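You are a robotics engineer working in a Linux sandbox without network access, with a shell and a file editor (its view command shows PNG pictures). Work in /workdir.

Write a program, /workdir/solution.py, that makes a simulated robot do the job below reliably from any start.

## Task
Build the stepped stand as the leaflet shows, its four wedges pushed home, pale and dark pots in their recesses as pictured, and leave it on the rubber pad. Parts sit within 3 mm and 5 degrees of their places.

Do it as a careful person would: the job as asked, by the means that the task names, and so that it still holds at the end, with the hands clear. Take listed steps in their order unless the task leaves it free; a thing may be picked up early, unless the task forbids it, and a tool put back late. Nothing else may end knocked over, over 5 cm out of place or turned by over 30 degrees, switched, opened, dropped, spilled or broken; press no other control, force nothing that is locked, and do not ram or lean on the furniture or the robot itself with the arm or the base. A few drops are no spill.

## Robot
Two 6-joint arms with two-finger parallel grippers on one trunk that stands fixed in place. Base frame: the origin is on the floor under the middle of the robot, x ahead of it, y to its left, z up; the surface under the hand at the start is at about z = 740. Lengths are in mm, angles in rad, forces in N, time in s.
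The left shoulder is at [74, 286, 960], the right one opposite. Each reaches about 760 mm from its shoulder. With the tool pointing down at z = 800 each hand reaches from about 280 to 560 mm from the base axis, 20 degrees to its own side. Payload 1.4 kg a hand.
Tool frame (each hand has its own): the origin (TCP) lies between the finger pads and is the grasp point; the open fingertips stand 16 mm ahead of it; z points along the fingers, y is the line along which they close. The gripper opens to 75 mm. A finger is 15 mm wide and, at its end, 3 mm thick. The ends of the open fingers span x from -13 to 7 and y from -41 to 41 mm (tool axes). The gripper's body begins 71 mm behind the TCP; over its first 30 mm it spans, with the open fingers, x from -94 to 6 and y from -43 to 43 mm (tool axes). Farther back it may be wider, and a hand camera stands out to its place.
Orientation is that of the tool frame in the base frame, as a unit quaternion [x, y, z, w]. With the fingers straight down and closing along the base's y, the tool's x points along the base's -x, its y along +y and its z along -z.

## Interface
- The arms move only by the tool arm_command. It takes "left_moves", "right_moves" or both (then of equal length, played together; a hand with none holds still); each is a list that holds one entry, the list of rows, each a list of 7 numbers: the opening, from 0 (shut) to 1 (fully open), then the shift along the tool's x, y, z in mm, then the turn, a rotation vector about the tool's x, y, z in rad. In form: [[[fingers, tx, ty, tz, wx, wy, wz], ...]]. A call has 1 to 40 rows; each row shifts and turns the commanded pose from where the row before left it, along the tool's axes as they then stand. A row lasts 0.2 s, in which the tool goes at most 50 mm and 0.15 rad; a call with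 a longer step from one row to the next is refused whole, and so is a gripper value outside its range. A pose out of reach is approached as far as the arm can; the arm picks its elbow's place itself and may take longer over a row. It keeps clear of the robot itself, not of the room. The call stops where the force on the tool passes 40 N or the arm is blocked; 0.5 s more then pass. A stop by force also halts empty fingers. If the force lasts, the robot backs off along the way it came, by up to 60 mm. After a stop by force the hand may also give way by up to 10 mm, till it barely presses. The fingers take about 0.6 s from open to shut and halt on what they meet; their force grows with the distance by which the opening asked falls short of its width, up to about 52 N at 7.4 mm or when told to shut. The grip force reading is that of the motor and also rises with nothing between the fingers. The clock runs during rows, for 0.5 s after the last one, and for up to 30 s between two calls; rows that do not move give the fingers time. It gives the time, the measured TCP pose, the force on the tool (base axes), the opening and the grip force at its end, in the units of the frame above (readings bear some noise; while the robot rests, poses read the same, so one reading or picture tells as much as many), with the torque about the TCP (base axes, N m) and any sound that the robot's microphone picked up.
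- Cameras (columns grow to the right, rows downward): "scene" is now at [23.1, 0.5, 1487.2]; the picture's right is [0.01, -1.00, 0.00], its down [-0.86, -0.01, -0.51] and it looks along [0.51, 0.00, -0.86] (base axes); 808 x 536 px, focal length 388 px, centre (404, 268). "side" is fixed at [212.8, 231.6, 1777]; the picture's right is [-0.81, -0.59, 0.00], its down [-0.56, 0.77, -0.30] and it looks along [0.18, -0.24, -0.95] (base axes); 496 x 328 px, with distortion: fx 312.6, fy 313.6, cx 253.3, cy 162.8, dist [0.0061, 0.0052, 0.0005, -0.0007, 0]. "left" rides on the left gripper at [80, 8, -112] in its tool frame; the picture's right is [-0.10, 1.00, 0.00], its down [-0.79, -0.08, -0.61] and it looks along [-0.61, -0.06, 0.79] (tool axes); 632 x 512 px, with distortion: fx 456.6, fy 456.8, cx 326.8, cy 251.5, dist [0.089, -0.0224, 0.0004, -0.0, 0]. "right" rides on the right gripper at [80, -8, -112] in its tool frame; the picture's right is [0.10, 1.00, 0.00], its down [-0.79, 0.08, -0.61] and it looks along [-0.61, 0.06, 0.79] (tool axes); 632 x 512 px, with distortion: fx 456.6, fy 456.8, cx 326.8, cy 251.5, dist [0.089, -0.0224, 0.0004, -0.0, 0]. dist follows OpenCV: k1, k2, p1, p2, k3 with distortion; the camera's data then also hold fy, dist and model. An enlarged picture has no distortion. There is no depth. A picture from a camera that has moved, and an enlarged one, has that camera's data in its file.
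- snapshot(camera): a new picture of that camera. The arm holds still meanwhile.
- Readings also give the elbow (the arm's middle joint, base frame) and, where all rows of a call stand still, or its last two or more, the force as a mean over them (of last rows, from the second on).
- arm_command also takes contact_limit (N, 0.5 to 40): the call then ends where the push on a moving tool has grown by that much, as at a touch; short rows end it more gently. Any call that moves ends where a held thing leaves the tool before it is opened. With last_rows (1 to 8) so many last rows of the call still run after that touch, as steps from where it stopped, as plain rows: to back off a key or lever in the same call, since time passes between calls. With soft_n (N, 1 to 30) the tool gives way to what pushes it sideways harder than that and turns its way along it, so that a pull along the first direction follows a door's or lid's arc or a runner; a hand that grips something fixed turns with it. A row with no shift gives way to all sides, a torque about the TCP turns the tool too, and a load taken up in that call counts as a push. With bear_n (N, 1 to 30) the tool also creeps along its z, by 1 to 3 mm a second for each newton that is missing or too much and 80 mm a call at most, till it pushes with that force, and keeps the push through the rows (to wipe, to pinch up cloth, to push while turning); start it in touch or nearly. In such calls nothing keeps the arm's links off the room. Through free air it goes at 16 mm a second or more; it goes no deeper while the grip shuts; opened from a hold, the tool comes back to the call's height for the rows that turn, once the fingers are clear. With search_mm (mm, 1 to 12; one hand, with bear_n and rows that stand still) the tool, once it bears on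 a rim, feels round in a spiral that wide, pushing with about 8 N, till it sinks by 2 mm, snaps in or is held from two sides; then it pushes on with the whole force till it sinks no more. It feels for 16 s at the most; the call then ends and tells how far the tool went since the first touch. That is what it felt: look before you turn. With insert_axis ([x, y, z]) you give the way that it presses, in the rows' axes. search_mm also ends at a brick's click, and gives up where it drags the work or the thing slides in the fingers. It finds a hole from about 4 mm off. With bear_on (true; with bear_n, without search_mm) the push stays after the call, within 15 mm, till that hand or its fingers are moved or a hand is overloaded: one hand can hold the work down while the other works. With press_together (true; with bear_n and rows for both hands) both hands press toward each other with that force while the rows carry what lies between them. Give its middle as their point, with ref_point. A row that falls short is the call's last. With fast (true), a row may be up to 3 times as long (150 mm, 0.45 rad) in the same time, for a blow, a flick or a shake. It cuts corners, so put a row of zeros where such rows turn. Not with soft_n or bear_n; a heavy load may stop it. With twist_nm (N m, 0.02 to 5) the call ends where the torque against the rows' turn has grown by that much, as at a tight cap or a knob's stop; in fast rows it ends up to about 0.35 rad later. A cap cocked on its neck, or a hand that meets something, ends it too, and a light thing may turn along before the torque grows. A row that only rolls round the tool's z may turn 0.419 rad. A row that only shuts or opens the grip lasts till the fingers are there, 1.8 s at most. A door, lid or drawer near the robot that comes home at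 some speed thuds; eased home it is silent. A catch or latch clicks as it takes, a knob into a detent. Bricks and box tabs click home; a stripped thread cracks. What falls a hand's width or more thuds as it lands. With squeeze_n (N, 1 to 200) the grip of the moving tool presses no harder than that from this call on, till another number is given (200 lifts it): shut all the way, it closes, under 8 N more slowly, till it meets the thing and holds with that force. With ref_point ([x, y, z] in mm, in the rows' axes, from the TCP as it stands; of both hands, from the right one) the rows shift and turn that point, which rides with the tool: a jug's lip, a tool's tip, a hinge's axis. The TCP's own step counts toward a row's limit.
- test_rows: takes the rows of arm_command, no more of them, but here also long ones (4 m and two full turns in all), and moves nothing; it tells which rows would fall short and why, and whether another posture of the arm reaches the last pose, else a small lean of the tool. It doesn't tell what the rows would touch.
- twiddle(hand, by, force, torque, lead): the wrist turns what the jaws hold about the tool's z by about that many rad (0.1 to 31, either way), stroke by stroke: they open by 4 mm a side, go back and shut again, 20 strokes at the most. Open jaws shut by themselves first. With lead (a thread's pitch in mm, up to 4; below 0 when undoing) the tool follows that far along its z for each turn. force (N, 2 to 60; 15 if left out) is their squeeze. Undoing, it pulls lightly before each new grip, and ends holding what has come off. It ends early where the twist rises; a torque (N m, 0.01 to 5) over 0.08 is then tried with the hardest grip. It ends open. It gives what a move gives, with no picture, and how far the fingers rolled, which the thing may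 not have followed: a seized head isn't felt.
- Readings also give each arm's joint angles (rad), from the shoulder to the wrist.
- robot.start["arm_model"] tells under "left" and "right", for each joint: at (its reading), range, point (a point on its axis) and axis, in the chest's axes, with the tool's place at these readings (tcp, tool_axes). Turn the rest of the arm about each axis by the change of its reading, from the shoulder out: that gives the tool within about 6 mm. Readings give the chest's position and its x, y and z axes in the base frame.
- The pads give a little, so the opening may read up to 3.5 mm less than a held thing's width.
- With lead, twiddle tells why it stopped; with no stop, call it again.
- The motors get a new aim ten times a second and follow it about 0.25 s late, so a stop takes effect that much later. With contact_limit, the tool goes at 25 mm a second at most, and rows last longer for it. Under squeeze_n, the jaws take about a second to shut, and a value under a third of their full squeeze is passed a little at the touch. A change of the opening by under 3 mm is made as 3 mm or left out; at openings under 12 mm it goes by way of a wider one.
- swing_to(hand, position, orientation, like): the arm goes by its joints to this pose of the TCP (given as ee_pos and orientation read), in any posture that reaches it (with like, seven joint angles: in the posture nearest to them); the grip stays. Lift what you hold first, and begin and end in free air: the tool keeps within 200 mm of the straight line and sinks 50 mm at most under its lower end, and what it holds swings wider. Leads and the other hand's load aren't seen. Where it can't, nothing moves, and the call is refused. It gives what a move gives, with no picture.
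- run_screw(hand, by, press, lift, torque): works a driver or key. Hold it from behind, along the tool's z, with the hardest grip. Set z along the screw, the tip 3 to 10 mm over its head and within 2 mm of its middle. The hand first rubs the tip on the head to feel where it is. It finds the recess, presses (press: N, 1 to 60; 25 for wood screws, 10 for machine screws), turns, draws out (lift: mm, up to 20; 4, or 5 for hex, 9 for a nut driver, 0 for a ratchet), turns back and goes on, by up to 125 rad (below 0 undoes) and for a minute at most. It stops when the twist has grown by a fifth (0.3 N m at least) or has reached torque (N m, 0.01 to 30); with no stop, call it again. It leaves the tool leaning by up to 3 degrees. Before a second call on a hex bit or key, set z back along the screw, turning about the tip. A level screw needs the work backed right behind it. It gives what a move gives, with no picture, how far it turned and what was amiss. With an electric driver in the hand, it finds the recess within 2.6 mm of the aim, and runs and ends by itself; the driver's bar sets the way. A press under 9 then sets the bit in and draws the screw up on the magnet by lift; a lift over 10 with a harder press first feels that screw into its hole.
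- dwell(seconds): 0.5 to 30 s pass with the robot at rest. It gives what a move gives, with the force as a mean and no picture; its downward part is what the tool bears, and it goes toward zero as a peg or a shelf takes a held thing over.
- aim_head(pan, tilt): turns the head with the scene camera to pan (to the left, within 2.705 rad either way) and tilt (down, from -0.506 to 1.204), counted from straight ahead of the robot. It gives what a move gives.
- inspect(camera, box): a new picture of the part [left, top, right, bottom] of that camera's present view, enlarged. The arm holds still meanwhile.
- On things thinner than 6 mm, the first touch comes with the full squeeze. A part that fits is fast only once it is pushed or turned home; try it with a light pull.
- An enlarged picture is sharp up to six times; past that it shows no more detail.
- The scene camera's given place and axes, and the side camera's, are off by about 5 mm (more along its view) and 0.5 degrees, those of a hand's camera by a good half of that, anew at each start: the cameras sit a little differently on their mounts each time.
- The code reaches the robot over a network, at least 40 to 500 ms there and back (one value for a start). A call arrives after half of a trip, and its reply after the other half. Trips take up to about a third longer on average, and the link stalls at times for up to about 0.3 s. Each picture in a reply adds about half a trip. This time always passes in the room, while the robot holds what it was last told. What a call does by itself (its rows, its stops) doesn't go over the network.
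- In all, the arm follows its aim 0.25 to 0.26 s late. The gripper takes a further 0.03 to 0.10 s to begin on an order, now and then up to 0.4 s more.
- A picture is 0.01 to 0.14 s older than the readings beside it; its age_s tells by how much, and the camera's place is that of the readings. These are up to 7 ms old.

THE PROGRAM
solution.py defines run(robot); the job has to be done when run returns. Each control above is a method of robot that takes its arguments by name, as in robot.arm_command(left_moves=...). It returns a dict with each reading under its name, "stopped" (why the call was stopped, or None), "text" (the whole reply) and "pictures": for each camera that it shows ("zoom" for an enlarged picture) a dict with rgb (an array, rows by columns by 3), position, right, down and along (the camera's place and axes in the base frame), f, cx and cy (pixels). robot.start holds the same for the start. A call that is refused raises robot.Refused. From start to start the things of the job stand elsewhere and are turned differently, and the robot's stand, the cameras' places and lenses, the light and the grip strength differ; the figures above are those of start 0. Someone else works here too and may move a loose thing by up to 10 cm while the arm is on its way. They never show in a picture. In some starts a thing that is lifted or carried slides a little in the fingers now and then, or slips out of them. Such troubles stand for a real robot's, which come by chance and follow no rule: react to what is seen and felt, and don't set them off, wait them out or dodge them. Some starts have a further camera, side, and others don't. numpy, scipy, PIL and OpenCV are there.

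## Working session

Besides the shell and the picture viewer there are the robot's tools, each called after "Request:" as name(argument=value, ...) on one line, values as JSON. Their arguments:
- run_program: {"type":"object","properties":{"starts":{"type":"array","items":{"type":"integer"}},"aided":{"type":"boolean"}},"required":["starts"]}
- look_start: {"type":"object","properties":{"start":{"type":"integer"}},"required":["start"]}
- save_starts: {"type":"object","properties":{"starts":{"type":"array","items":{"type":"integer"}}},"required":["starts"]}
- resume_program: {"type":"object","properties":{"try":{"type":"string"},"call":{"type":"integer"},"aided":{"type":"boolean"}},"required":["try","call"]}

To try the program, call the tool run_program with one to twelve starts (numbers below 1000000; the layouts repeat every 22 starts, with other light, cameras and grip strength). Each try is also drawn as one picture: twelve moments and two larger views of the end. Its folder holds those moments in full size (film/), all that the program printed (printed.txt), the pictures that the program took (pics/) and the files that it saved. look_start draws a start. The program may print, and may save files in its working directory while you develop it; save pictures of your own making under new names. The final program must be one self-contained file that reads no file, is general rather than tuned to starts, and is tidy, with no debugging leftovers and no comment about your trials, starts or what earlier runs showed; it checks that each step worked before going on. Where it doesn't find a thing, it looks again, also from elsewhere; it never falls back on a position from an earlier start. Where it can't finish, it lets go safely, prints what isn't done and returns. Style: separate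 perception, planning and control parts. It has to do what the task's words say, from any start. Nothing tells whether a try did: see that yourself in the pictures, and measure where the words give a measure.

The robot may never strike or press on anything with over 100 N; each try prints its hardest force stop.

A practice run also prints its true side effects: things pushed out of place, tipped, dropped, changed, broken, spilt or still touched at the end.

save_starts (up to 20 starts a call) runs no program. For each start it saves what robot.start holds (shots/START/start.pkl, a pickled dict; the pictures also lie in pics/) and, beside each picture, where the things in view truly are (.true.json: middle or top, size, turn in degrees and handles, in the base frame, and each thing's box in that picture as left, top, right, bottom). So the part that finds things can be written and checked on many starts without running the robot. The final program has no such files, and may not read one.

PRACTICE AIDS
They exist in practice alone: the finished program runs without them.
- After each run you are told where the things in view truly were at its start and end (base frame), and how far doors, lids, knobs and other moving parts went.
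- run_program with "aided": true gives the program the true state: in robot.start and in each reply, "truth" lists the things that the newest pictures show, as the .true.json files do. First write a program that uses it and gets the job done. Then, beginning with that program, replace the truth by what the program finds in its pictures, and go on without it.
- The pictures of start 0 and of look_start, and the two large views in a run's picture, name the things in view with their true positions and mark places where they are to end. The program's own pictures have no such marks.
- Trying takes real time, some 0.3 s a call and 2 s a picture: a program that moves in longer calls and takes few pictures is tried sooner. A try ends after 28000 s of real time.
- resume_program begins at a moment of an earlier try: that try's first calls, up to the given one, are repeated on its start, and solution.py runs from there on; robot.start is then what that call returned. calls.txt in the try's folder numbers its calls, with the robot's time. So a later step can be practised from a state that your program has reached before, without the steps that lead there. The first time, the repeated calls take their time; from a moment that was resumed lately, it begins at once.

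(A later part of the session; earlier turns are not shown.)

View /workdir/pics/m0.png

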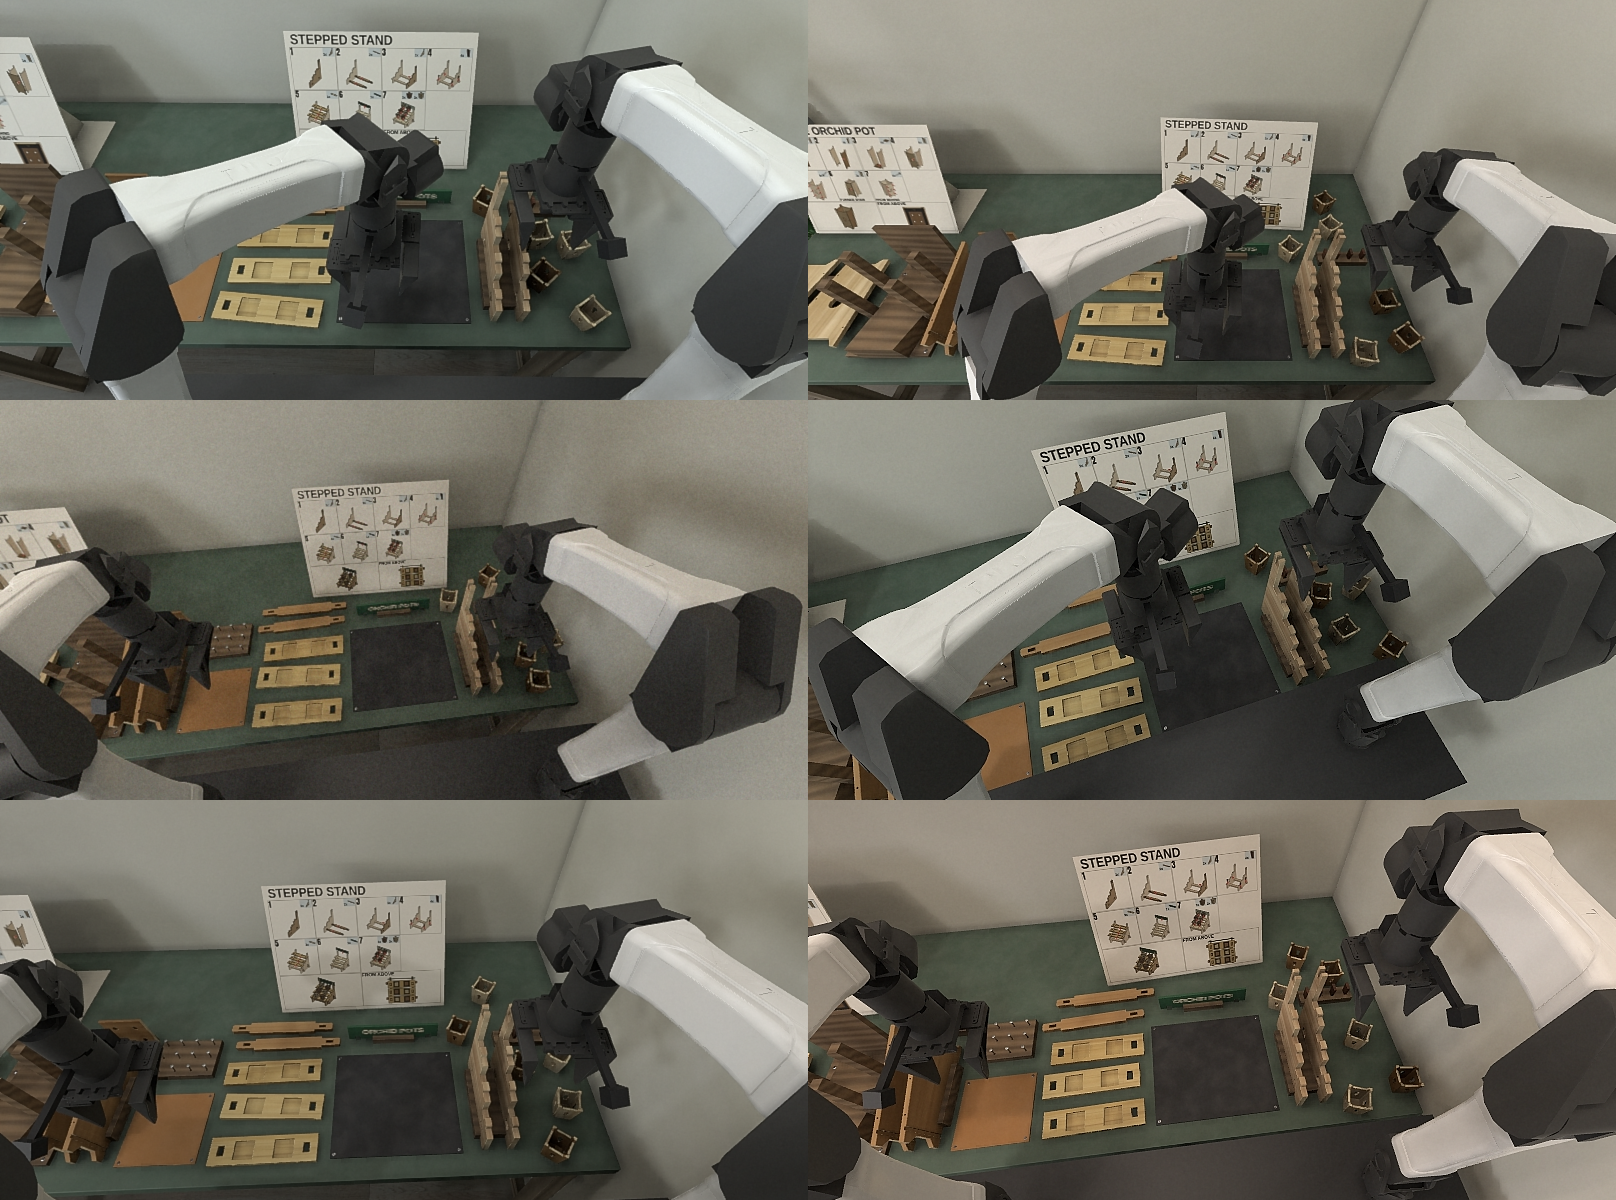

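View /workdir/pics/m6.png

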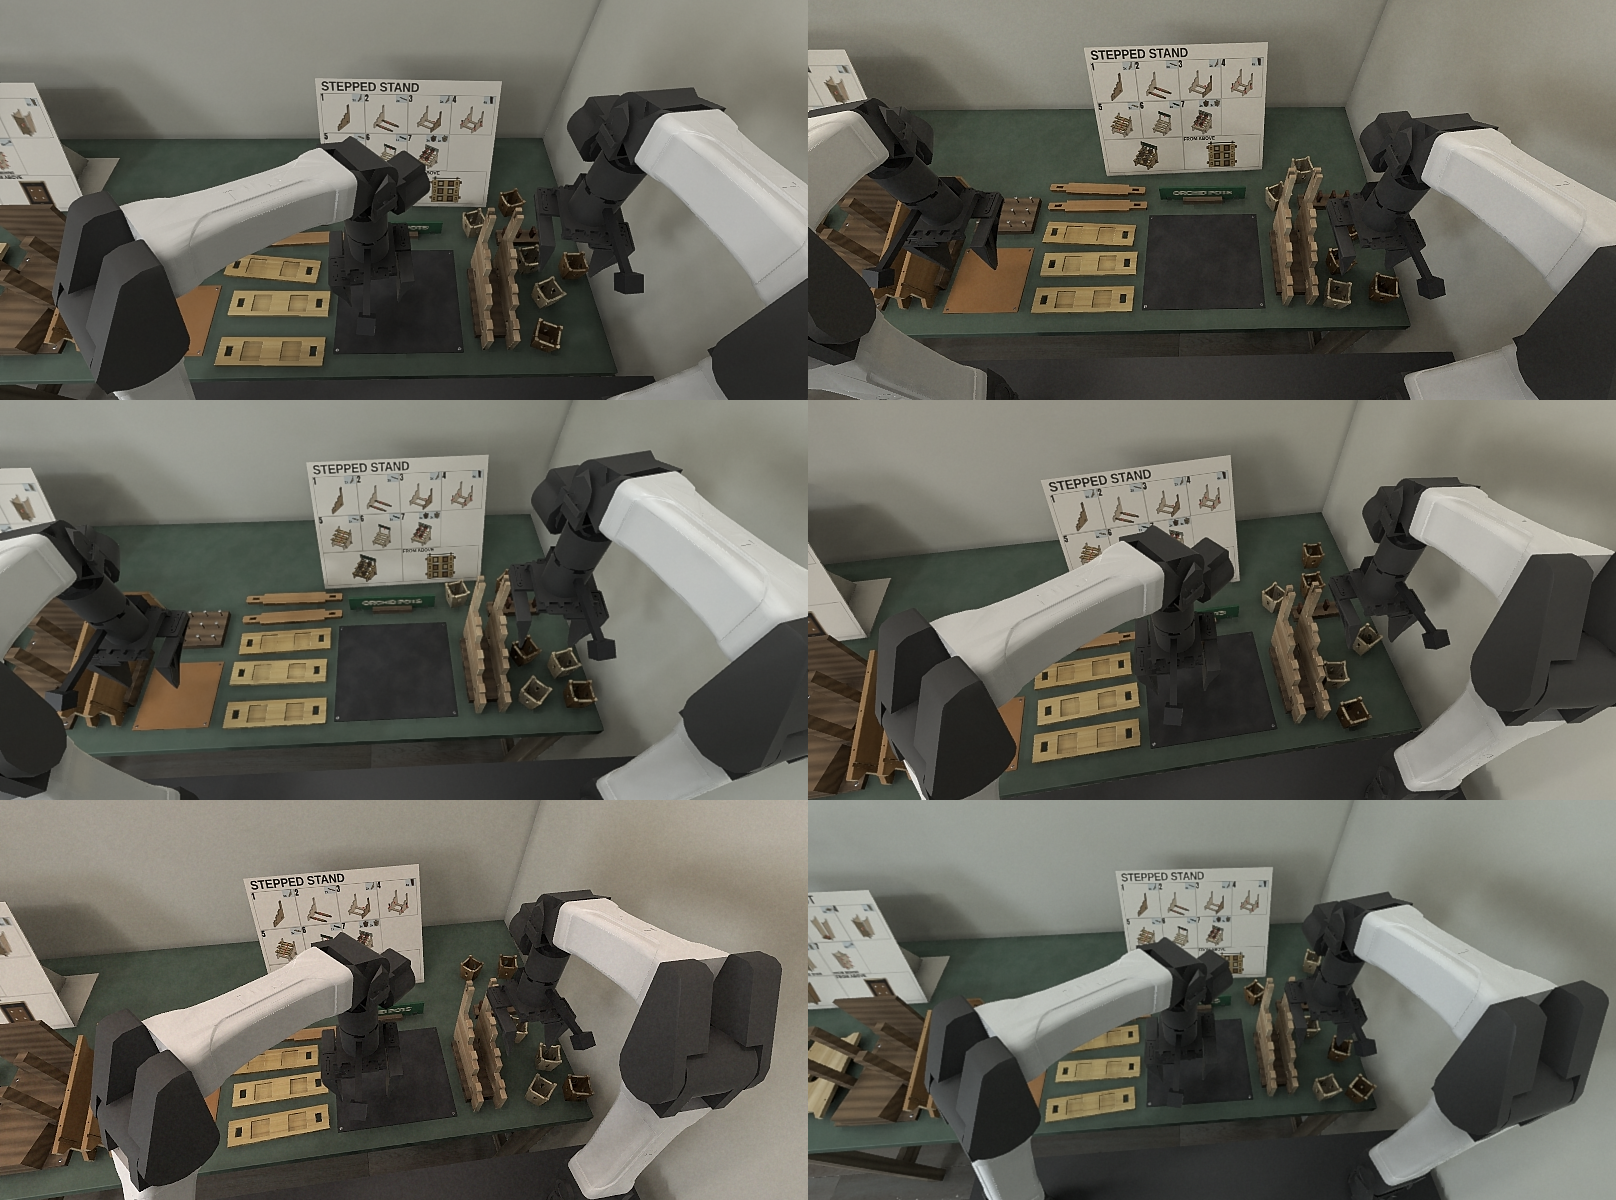

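View /workdir/pics/m12.png

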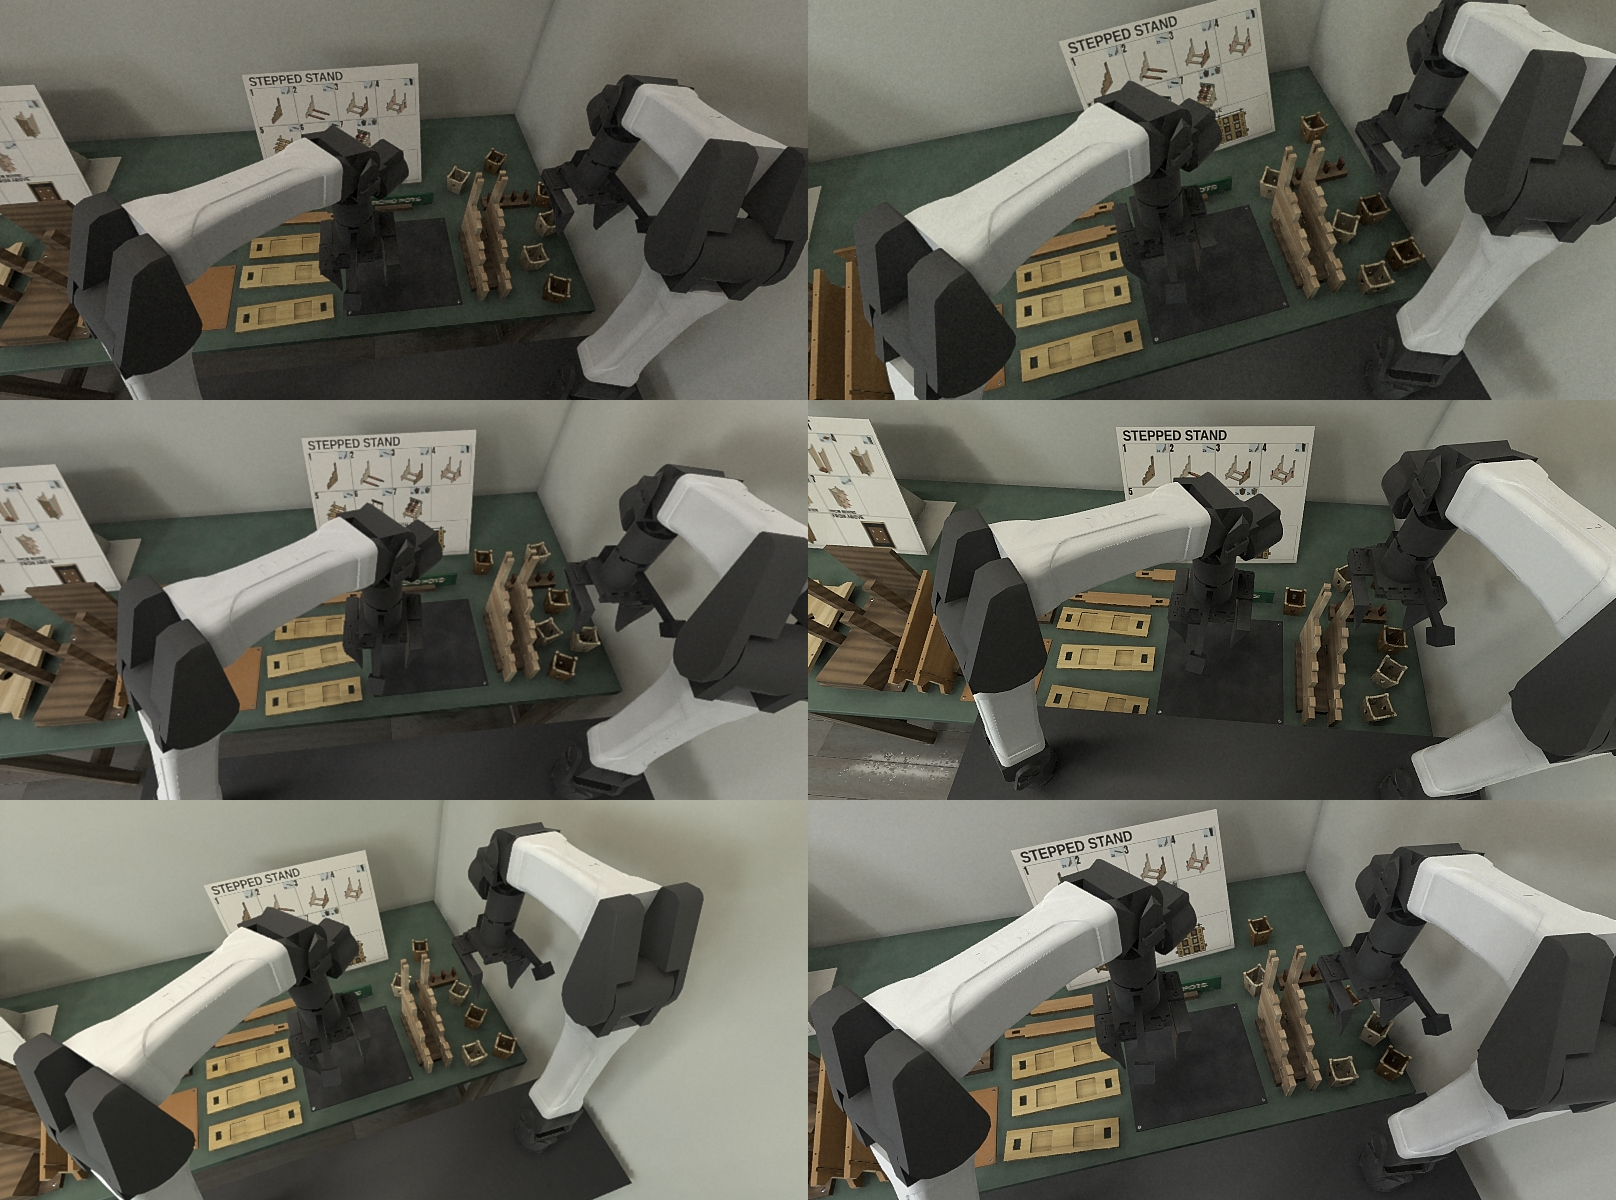

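```bash
cd /workdir; cat > solution.py <<'EOF'
def run(robot):
    for t in robot.start.get("truth", []) if isinstance(robot.start.get("truth"), list) else [robot.start.get("truth")]:
        print(t)
    r = robot.inspect(camera="scene", box=[270, 60, 470, 200])
    print(r["text"])
    print({k: (v if k != "rgb" else v.shape) for k, v in r["pictures"]["zoom"].items()})
    print(r.keys())
    for box in ([280, 75, 370, 125], [365, 75, 455, 125], [280, 112, 370, 162], [360, 112, 450, 162], [300, 150, 450, 200]):
        robot.inspect(camera="scene", box=box)
    robot.inspect(camera="scene", box=[440, 160, 600, 340])
    robot.inspect(camera="scene", box=[210, 190, 360, 340])
    robot.inspect(camera="scene", box=[330, 190, 470, 340])
EOF
python3 - <<'EOF'
import json,glob
for i in range(20):
    seen={}
    for f in glob.glob(f'/workdir/shots/{i}/pics/*.true.json'):
        for t in json.load(open(f))['things']:
            seen[(t['name'],tuple(t.get('centre',t.get('top'))))]=t
    print('start',i, len(seen))
    if i in (4,7):
        for k in sorted(seen): print('   ',{a:b for a,b in seen[k].items() if a!='box'})
    else:
        for k in sorted(seen):
            if 'pad' in k[0]: print('   ',seen[k])
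EOF
```

```text
start 0 16
    {'name': 'rubber pad', 'top': [415.0, 0.0, 744.0], 'size': [270.0, 250.0], 'yaw': -90.0}
start 1 16
    {'name': 'rubber pad', 'top': [415.0, -50.0, 744.0], 'size': [270.0, 250.0], 'yaw': -90.0}
start 2 16
    {'name': 'rubber pad', 'top': [415.0, -50.0, 744.0], 'size': [270.0, 250.0], 'yaw': -90.0}
start 3 16
    {'name': 'rubber pad', 'top': [315.0, -100.0, 744.0], 'size': [270.0, 250.0], 'yaw': -90.0}
start 4 16
    {'name': 'dark little pot', 'centre': [287.0, -316.0, 768.0], 'size': [48.0, 48.0, 55.0], 'yaw': 53.0, 'tilt': 0, 'foot_top_z': [740.0, 795.0]}
    {'name': 'dark little pot', 'centre': [582.0, -157.0, 768.0], 'size': [48.0, 48.0, 55.0], 'yaw': -27.0, 'tilt': 0, 'foot_top_z': [740.0, 795.0]}
    {'name': 'pale little pot', 'centre': [377.0, -361.0, 768.0], 'size': [48.0, 48.0, 55.0], 'yaw': 75.0, 'tilt': 0, 'foot_top_z': [740.0, 795.0]}
    {'name': 'pale little pot', 'centre': [710.0, -237.0, 768.0], 'size': [48.0, 48.0, 55.0], 'yaw': -124.0, 'tilt': 0, 'foot_top_z': [740.0, 795.0]}
    {'name': 'rubber pad', 'top': [415.0, 0.0, 744.0], 'size': [270.0, 250.0], 'yaw': -90.0}
    {'name': 'step shelf', 'centre': [313.0, 268.0, 745.0], 'size': [216.0, 58.0, 10.0], 'yaw': -90.0, 'tilt': 0, 'foot_top_z': [740.0, 750.0]}
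    {'name': 'step shelf', 'centre': [409.0, 265.0, 745.0], 'size': [216.0, 58.0, 10.0], 'yaw': -93.0, 'tilt': 0, 'foot_top_z': [740.0, 750.0]}
    {'name': 'step shelf', 'centre': [498.0, 277.0, 745.0], 'size': [216.0, 58.0, 10.0], 'yaw': -89.0, 'tilt': 0, 'foot_top_z': [740.0, 750.0]}
    {'name': 'stepped side board', 'centre': [399.0, -231.0, 847.0], 'size': [211.0, 205.0, 12.0], 'yaw': 0.0, 'tilt': 90, 'foot_top_z': [745.0, 950.0]}
    {'name': 'stepped side board', 'centre': [399.0, -179.0, 847.0], 'size': [211.0, 205.0, 12.0], 'yaw': 0.0, 'tilt': 90, 'foot_top_z': [745.0, 950.0]}
    {'name': 'tenoned stretcher', 'centre': [576.0, 254.0, 746.0], 'size': [248.0, 32.0, 12.0], 'yaw': -89.0, 'tilt': 0, 'foot_top_z': [740.0, 752.0]}
    {'name': 'tenoned stretcher', 'centre': [626.0, 274.0, 746.0], 'size': [248.0, 32.0, 12.0], 'yaw': -90.0, 'tilt': 0, 'foot_top_z': [740.0, 752.0]}
    {'name': 'wedge', 'centre': [570.0, -361.0, 765.0], 'size': [20.0, 7.0, 40.0], 'yaw': 0.0, 'tilt': 0, 'foot_top_z': [745.0, 785.0]}
    {'name': 'wedge', 'centre': [570.0, -327.0, 765.0], 'size': [20.0, 7.0, 40.0], 'yaw': 0.0, 'tilt': 0, 'foot_top_z': [745.0, 785.0]}
    {'name': 'wedge', 'centre': [570.0, -293.0, 765.0], 'size': [20.0, 7.0, 40.0], 'yaw': 0.0, 'tilt': 0, 'foot_top_z': [745.0, 785.0]}
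    {'name': 'wedge', 'centre': [570.0, -259.0, 765.0], 'size': [20.0, 7.0, 40.0], 'yaw': 0.0, 'tilt': 0, 'foot_top_z': [745.0, 785.0]}
start 5 16
    {'name': 'rubber pad', 'top': [365.0, -50.0, 744.0], 'size': [270.0, 250.0], 'yaw': -90.0}
start 6 16
    {'name': 'rubber pad', 'top': [365.0, 0.0, 744.0], 'size': [270.0, 250.0], 'yaw': -90.0}
start 7 16
    {'name': 'dark little pot', 'centre': [319.0, -389.0, 768.0], 'size': [48.0, 48.0, 55.0], 'yaw': -15.0, 'tilt': 0, 'foot_top_z': [740.0, 795.0]}
    {'name': 'dark little pot', 'centre': [389.0, -309.0, 768.0], 'size': [48.0, 48.0, 55.0], 'yaw': -79.0, 'tilt': 0, 'foot_top_z': [740.0, 795.0]}
    {'name': 'pale little pot', 'centre': [307.0, -285.0, 768.0], 'size': [48.0, 48.0, 55.0], 'yaw': -104.0, 'tilt': 0, 'foot_top_z': [740.0, 795.0]}
    {'name': 'pale little pot', 'centre': [571.0, -187.0, 768.0], 'size': [48.0, 48.0, 55.0], 'yaw': 27.0, 'tilt': 0, 'foot_top_z': [740.0, 795.0]}
    {'name': 'rubber pad', 'top': [415.0, 0.0, 744.0], 'size': [270.0, 250.0], 'yaw': -90.0}
    {'name': 'step shelf', 'centre': [315.0, 262.0, 745.0], 'size': [216.0, 58.0, 10.0], 'yaw': -90.0, 'tilt': 0, 'foot_top_z': [740.0, 750.0]}
    {'name': 'step shelf', 'centre': [403.0, 262.0, 745.0], 'size': [216.0, 58.0, 10.0], 'yaw': -90.0, 'tilt': 0, 'foot_top_z': [740.0, 750.0]}
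    {'name': 'step shelf', 'centre': [485.0, 274.0, 745.0], 'size': [216.0, 58.0, 10.0], 'yaw': -94.0, 'tilt': 0, 'foot_top_z': [740.0, 750.0]}
    {'name': 'stepped side board', 'centre': [399.0, -231.0, 847.0], 'size': [211.0, 205.0, 12.0], 'yaw': 0.0, 'tilt': 90, 'foot_top_z': [745.0, 950.0]}
    {'name': 'stepped side board', 'centre': [399.0, -179.0, 847.0], 'size': [211.0, 205.0, 12.0], 'yaw': 0.0, 'tilt': 90, 'foot_top_z': [745.0, 950.0]}
    {'name': 'tenoned stretcher', 'centre': [567.0, 265.0, 746.0], 'size': [248.0, 32.0, 12.0], 'yaw': -90.0, 'tilt': 0, 'foot_top_z': [740.0, 752.0]}
    {'name': 'tenoned stretcher', 'centre': [621.0, 272.0, 746.0], 'size': [248.0, 32.0, 12.0], 'yaw': -93.0, 'tilt': 0, 'foot_top_z': [740.0, 752.0]}
    {'name': 'wedge', 'centre': [570.0, -361.0, 765.0], 'size': [20.0, 7.0, 40.0], 'yaw': 0.0, 'tilt': 0, 'foot_top_z': [745.0, 785.0]}
    {'name': 'wedge', 'centre': [570.0, -327.0, 765.0], 'size': [20.0, 7.0, 40.0], 'yaw': 0.0, 'tilt': 0, 'foot_top_z': [745.0, 785.0]}
    {'name': 'wedge', 'centre': [570.0, -293.0, 765.0], 'size': [20.0, 7.0, 40.0], 'yaw': 0.0, 'tilt': 0, 'foot_top_z': [745.0, 785.0]}
    {'name': 'wedge', 'centre': [570.0, -259.0, 765.0], 'size': [20.0, 7.0, 40.0], 'yaw': 0.0, 'tilt': 0, 'foot_top_z': [745.0, 785.0]}
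start 8 16
    {'name': 'rubber pad', 'top': [415.0, 0.0, 744.0], 'size': [270.0, 250.0], 'yaw': -90.0}
start 9 16
    {'name': 'rubber pad', 'top': [365.0, -50.0, 744.0], 'size': [270.0, 250.0], 'yaw': -90.0}
start 10 16
    {'name': 'rubber pad', 'top': [415.0, -50.0, 744.0], 'size': [270.0, 250.0], 'yaw': -90.0}
start 11 16
    {'name': 'rubber pad', 'top': [415.0, 0.0, 744.0], 'size': [270.0, 250.0], 'yaw': -90.0}
start 12 16
    {'name': 'rubber pad', 'top': [415.0, -50.0, 744.0], 'size': [270.0, 250.0], 'yaw': -90.0}
start 13 16
    {'name': 'rubber pad', 'top': [365.0, -100.0, 744.0], 'size': [270.0, 250.0], 'yaw': -90.0}
start 14 16
    {'name': 'rubber pad', 'top': [415.0, -100.0, 744.0], 'size': [270.0, 250.0], 'yaw': -90.0}
start 15 16
    {'name': 'rubber pad', 'top': [315.0, 0.0, 744.0], 'size': [270.0, 250.0], 'yaw': -90.0}
start 16 16
    {'name': 'rubber pad', 'top': [415.0, 0.0, 744.0], 'size': [270.0, 250.0], 'yaw': -90.0}
start 17 16
    {'name': 'rubber pad', 'top': [365.0, -50.0, 744.0], 'size': [270.0, 250.0], 'yaw': -90.0}
start 18 16
    {'name': 'rubber pad', 'top': [415.0, 0.0, 744.0], 'size': [270.0, 250.0], 'yaw': -90.0}
start 19 16
    {'name': 'rubber pad', 'top': [365.0, -50.0, 744.0], 'size': [270.0, 250.0], 'yaw': -90.0}
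```

Request:
run_program(starts=[7], aided=true)

```text
start 7: the program ran to its end; ended at 1 s after 9 calls; force stops 0; side effects: none; picture: runs/002_start7/film.png
truly, at the start (base frame, mm): rubber pad top [415.0, 0.0, 744.0], turned -90.0 degrees; stepped side board middle [399.0, -179.0, 847.0], turned 0.0 degrees; stepped side board middle [399.0, -231.0, 847.0], turned 0.0 degrees; tenoned stretcher middle [567.0, 265.0, 746.0], turned -90.0 degrees; tenoned stretcher middle [621.0, 272.0, 746.0], turned -93.0 degrees; wedge middle [570.0, -259.0, 765.0], turned 0.0 degrees; wedge middle [570.0, -293.0, 765.0], turned 0.0 degrees; wedge middle [570.0, -327.0, 765.0], turned 0.0 degrees; wedge middle [570.0, -361.0, 765.0], turned 0.0 degrees; step shelf middle [315.0, 262.0, 745.0], turned -90.0 degrees; pale little pot middle [307.0, -285.0, 768.0], turned -104.0 degrees; dark little pot middle [319.0, -389.0, 768.0], turned -15.0 degrees; step shelf middle [403.0, 262.0, 745.0], turned -90.0 degrees; dark little pot middle [389.0, -309.0, 768.0], turned -79.0 degrees; pale little pot middle [571.0, -187.0, 768.0], turned 27.0 degrees; step shelf middle [485.0, 274.0, 745.0], turned -94.0 degrees
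truly, at the end (base frame, mm): rubber pad top [415.0, 0.0, 744.0], turned -90.0 degrees; stepped side board middle [399.0, -179.0, 847.0], turned 0.0 degrees; stepped side board middle [399.0, -231.0, 847.0], turned 0.0 degrees; tenoned stretcher middle [567.0, 265.0, 746.0], turned -90.0 degrees; tenoned stretcher middle [621.0, 272.0, 746.0], turned -93.0 degrees; wedge middle [570.0, -259.0, 765.0], turned 0.0 degrees; wedge middle [570.0, -293.0, 765.0], turned 0.0 degrees; wedge middle [570.0, -327.0, 765.0], turned 0.0 degrees; wedge middle [570.0, -361.0, 765.0], turned 0.0 degrees; step shelf middle [315.0, 262.0, 745.0], turned -90.0 degrees; pale little pot middle [307.0, -285.0, 768.0], turned -104.0 degrees; dark little pot middle [319.0, -389.0, 768.0], turned -15.0 degrees; step shelf middle [403.0, 262.0, 745.0], turned -90.0 degrees; dark little pot middle [389.0, -309.0, 768.0], turned -79.0 degrees; pale little pot middle [571.0, -187.0, 768.0], turned 27.0 degrees; step shelf middle [485.0, 274.0, 745.0], turned -94.0 degrees
oard', 'centre': [399.0, -179.0, 847.0], 'size': [211.0, 205.0, 12.0], 'yaw': 0.0, 'tilt': 90, 'foot_top_z': [745.0, 950.0]}
{'name': 'stepped side board', 'centre': [399.0, -231.0, 847.0], 'size': [211.0, 205.0, 12.0], 'yaw': 0.0, 'tilt': 90, 'foot_top_z': [745.0, 950.0]}
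{'name': 'tenoned stretcher', 'centre': [567.0, 265.0, 746.0], 'size': [248.0, 32.0, 12.0], 'yaw': -90.0, 'tilt': 0, 'foot_top_z': [740.0, 752.0]}
{'name': 'tenoned stretcher', 'centre': [621.0, 272.0, 746.0], 'size': [248.0, 32.0, 12.0], 'yaw': -93.0, 'tilt': 0, 'foot_top_z': [740.0, 752.0]}
{'name': 'wedge', 'centre': [570.0, -259.0, 765.0], 'size': [20.0, 7.0, 40.0], 'yaw': 0.0, 'tilt': 0, 'foot_top_z': [745.0, 785.0]}
{'name': 'wedge', 'centre': [570.0, -293.0, 765.0], 'size': [20.0, 7.0, 40.0], 'yaw': 0.0, 'tilt': 0, 'foot_top_z': [745.0, 785.0]}
{'name': 'wedge', 'centre': [570.0, -327.0, 765.0], 'size': [20.0, 7.0, 40.0], 'yaw': 0.0, 'tilt': 0, 'foot_top_z': [745.0, 785.0]}
{'name': 'wedge', 'centre': [570.0, -361.0, 765.0], 'size': [20.0, 7.0, 40.0], 'yaw': 0.0, 'tilt': 0, 'foot_top_z': [745.0, 785.0]}
{'name': 'step shelf', 'centre': [315.0, 262.0, 745.0], 'size': [216.0, 58.0, 10.0], 'yaw': -90.0, 'tilt': 0, 'foot_top_z': [740.0, 750.0]}
{'name': 'pale little pot', 'centre': [307.0, -285.0, 768.0], 'size': [48.0, 48.0, 55.0], 'yaw': -104.0, 'tilt': 0, 'foot_top_z': [740.0, 795.0]}
{'name': 'dark little pot', 'centre': [319.0, -389.0, 768.0], 'size': [48.0, 48.0, 55.0], 'yaw': -15.0, 'tilt': 0, 'foot_top_z': [740.0, 795.0]}
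{'name': 'step shelf', 'centre': [403.0, 262.0, 745.0], 'size': [216.0, 58.0, 10.0], 'yaw': -90.0, 'tilt': 0, 'foot_top_z': [740.0, 750.0]}
{'name': 'dark little pot', 'centre': [389.0, -309.0, 768.0], 'size': [48.0, 48.0, 55.0], 'yaw': -79.0, 'tilt': 0, 'foot_top_z': [740.0, 795.0]}
{'name': 'pale little pot', 'centre': [571.0, -187.0, 768.0], 'size': [48.0, 48.0, 55.0], 'yaw': 27.0, 'tilt': 0, 'foot_top_z': [740.0, 795.0]}
{'name': 'step shelf', 'centre': [485.0, 274.0, 745.0], 'size': [216.0, 58.0, 10.0], 'yaw': -94.0, 'tilt': 0, 'foot_top_z': [740.0, 750.0]}
3.83 times; it has an f, cx and cy of its own
{'position': array([  22.2,   -1.5, 1486.3]), 'right': array([-0.0207, -0.9998,  0.    ]), 'down': array([-0.8668,  0.018 , -0.4982]), 'along': array([ 0.4981, -0.0103, -0.867 ]), 'f': 1370.0, 'cx': 534.2, 'cy': 796.3, 'age_s': 0.024, 'rgb': (536, 808, 3)}
dict_keys(['stopped', 'text', '3.83 times; it has an f, cx and cy of its own', 'truth', 'pictures'])
```

```bash
cd /workdir; ls -R runs; cat runs/002_start7/calls.txt; python3 -c "
from PIL import Image
import glob
fs=sorted(glob.glob('runs/002_start7/pics/*zoom*.png'))
print(fs)
out=Image.new('RGB',(808*2,536*2))
for j,f in enumerate(fs[1:5]): out.paste(Image.open(f),((j%2)*808,(j//2)*536))
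out.save('pics/a.png')
out=Image.new('RGB',(808*2,536*2))
for j,f in enumerate(fs[5:9]): out.paste(Image.open(f),((j%2)*808,(j//2)*536))
out.save('pics/b.png')
"
```

```text
runs:
002_start7

runs/002_start7:
calls.txt
film
film.png
pics
printed.txt
solution.py

runs/002_start7/film:
00_0s.png
01_0s.png
02_0s.png
03_0s.png
04_0s.png
05_0s.png
06_1s.png
07_1s.png
08_1s.png
09_1s.png
10_1s.png
11_1s.png

runs/002_start7/pics:
000_left.json
000_left.png
000_right.json
000_right.png
000_scene.json
000_scene.png
000_side.json
000_side.png
001_zoom.json
001_zoom.png
002_zoom.json
002_zoom.png
003_zoom.json
003_zoom.png
004_zoom.json
004_zoom.png
005_zoom.json
005_zoom.png
006_zoom.json
006_zoom.png
007_zoom.json
007_zoom.png
008_zoom.json
008_zoom.png
009_zoom.json
009_zoom.png
1 0.1 s inspect
2 0.2 s inspect
3 0.3 s inspect
4 0.4 s inspect
5 0.5 s inspect
6 0.6 s inspect
7 0.7 s inspect
8 0.8 s inspect
9 0.8 s inspect
['runs/002_start7/pics/001_zoom.png', 'runs/002_start7/pics/002_zoom.png', 'runs/002_start7/pics/003_zoom.png', 'runs/002_start7/pics/004_zoom.png', 'runs/002_start7/pics/005_zoom.png', 'runs/002_start7/pics/006_zoom.png', 'runs/002_start7/pics/007_zoom.png', 'runs/002_start7/pics/008_zoom.png', 'runs/002_start7/pics/009_zoom.png']
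```

View /workdir/pics/a.png

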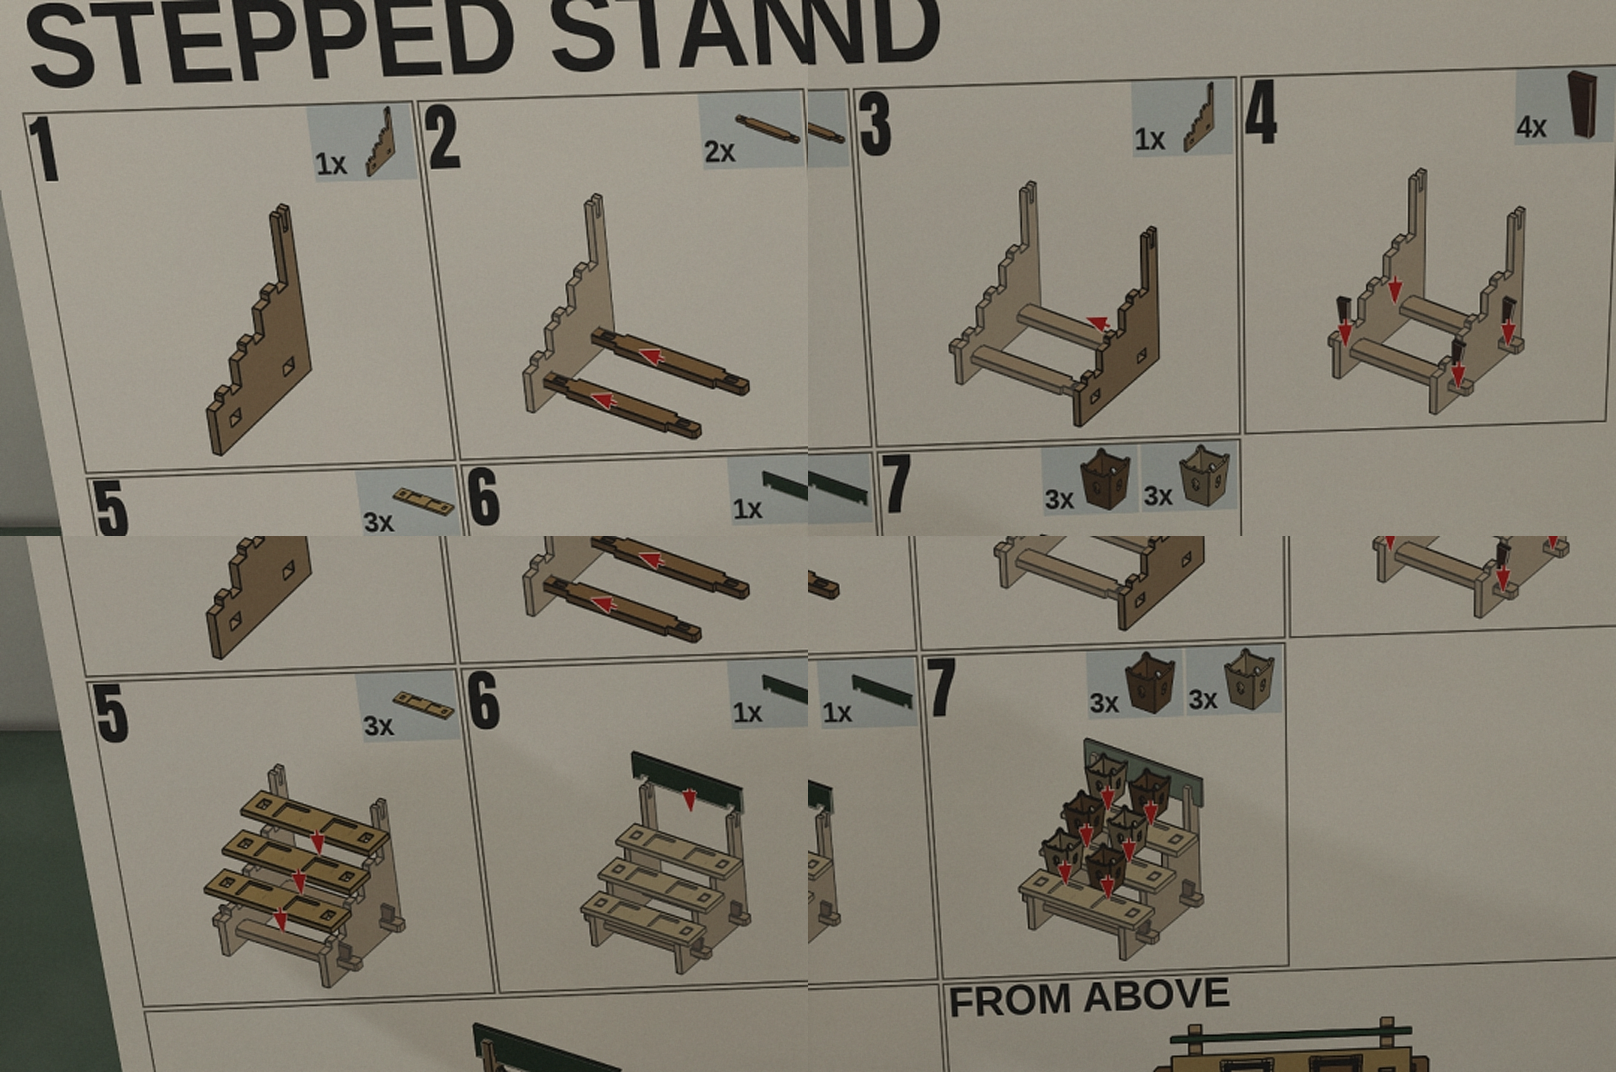

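View /workdir/pics/b.png

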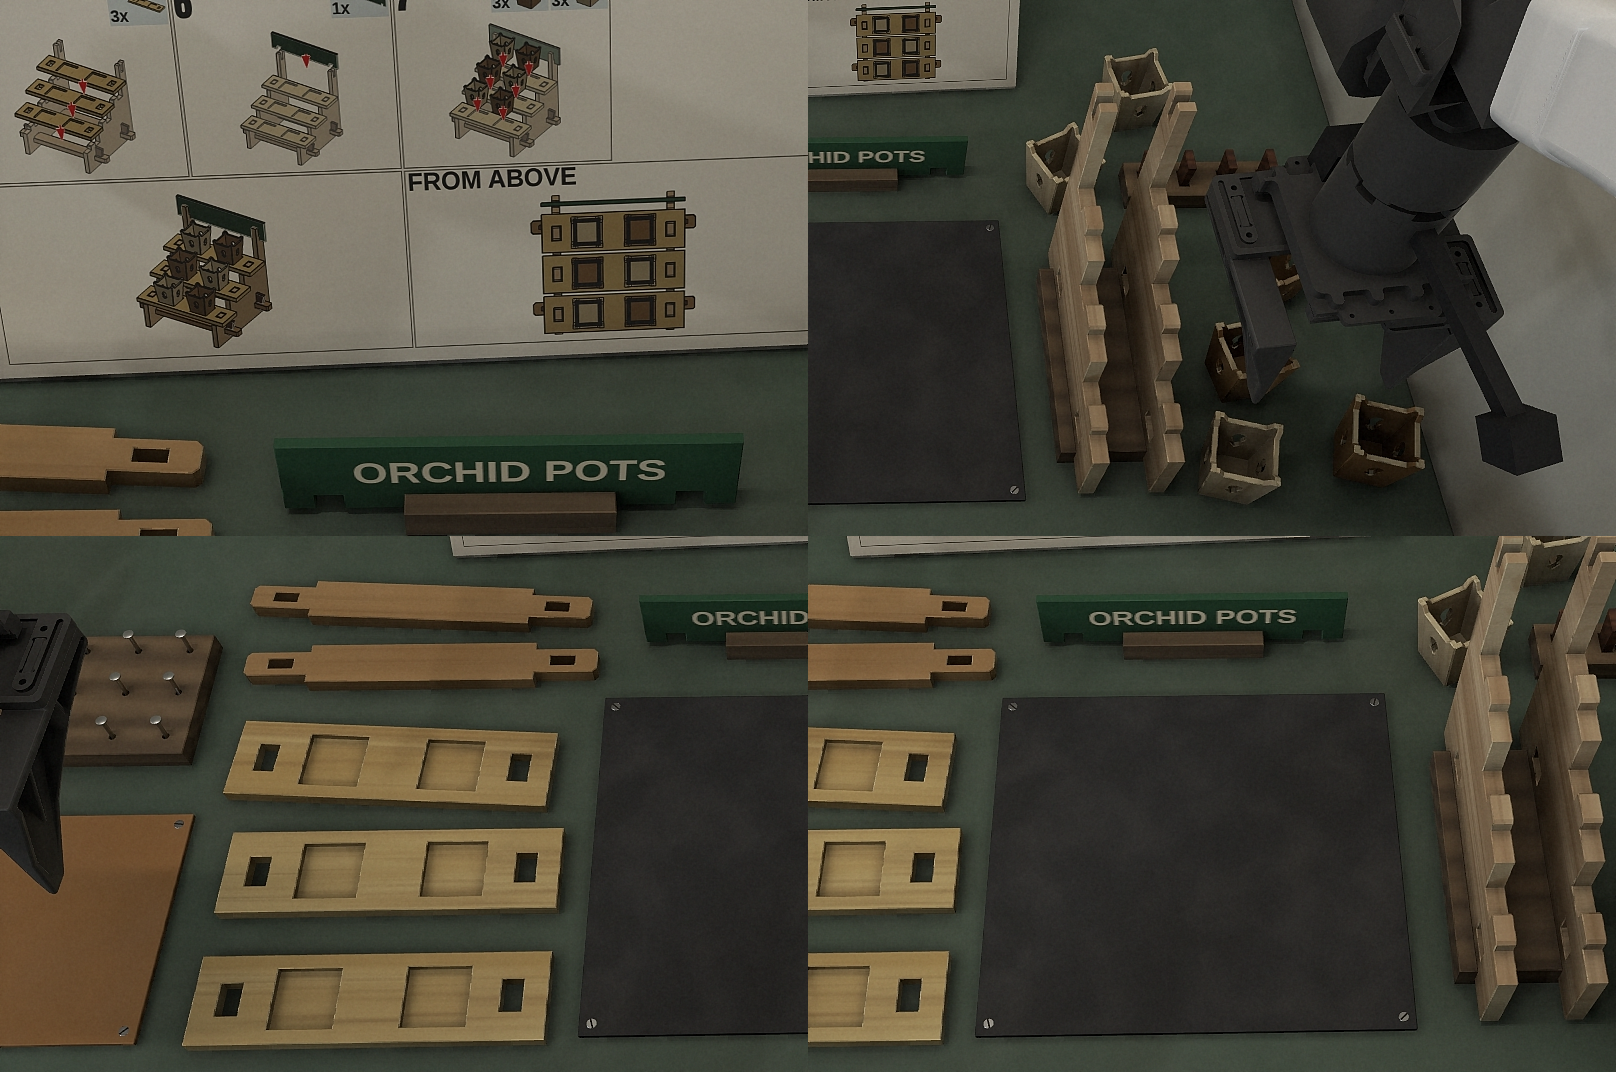

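View /workdir/runs/002_start7/film.png

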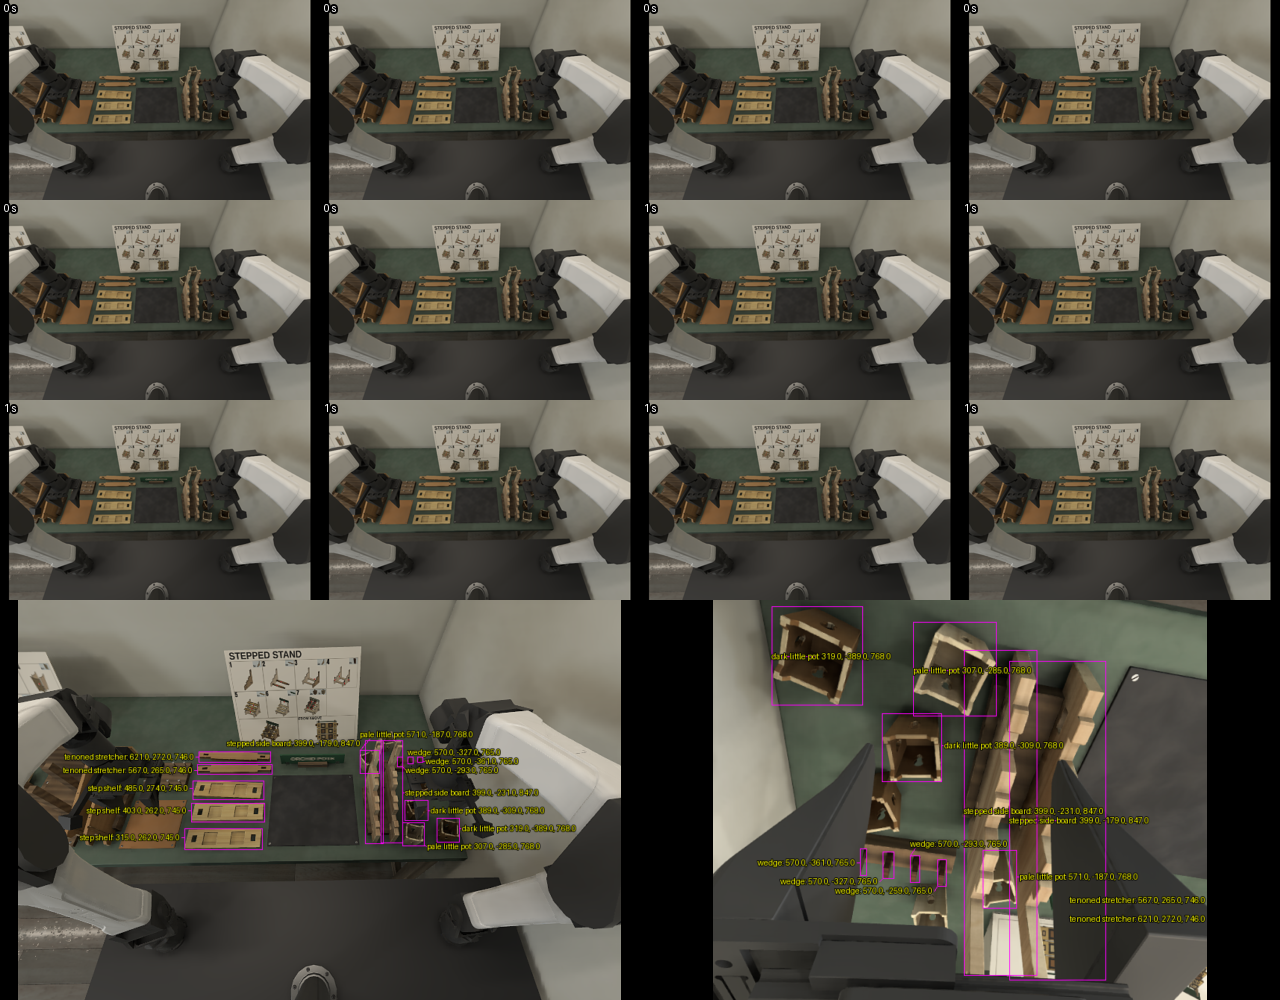

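```bash
cd /workdir; cat > solution.py <<'EOF'
import numpy as np, time, os, sys, pickle
def show(tag, r, h="left"):
    print(tag, r.get("t"), r[h+"_ee_pos"], r[h+"_orientation"], r[h+"_joint angles"], r[h+"_ft_force"], r[h+"_opening"], r["stopped"], list(r.get("pictures", {}).keys()))
def run(robot):
    print(os.getcwd(), [a for a in dir(robot) if not a.startswith("_")])
    show("start", robot.start)
    t0 = time.time()
    r = robot.arm_command(left_moves=[[[1,0,0,0,0,0,0]]])
    print(r["text"]); print(r.keys()); print("wall", time.time()-t0)
    show("zero", r)
    for k in range(3):
        show("zero", robot.arm_command(left_moves=[[[1,0,0,0,0,0,0]]]))
    t0 = time.time()
    show("fwd", robot.arm_command(left_moves=[[[1,-20,-20,0,0,0,0]]*5]))
    print("wall", time.time()-t0)
    for k in range(3):
        show("zero", robot.arm_command(left_moves=[[[1,0,0,0,0,0,0]]]))
    for name, d in (("x", (-1,0,0)), ("y", (0,1,0)), ("z", (0,0,1))):
        for s in (1,-1):
            for k in range(10):
                show(name+str(s), robot.arm_command(left_moves=[[[1,2*s*d[0],2*s*d[1],2*s*d[2],0,0,0]]]))
    t0 = time.time()
    r = robot.snapshot(camera="left"); print(r["text"], r.keys()); print("wall", time.time()-t0)
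    t0 = time.time()
    r = robot.inspect(camera="left", box=[100,100,400,400]); print(r["text"], r.keys()); print("wall", time.time()-t0)
    print({k: (v if k != "rgb" else v.shape) for k, v in r["pictures"]["zoom"].items()})
    r = robot.test_rows(left_moves=[[[1,-300,0,0,0,0,0]]]); print(r)
    r = robot.dwell(seconds=1); print(r["text"])
    r = robot.aim_head(pan=0.2, tilt=1.1); print(r["text"], r["pictures"].keys())
EOF
```

```text
(no output)
```

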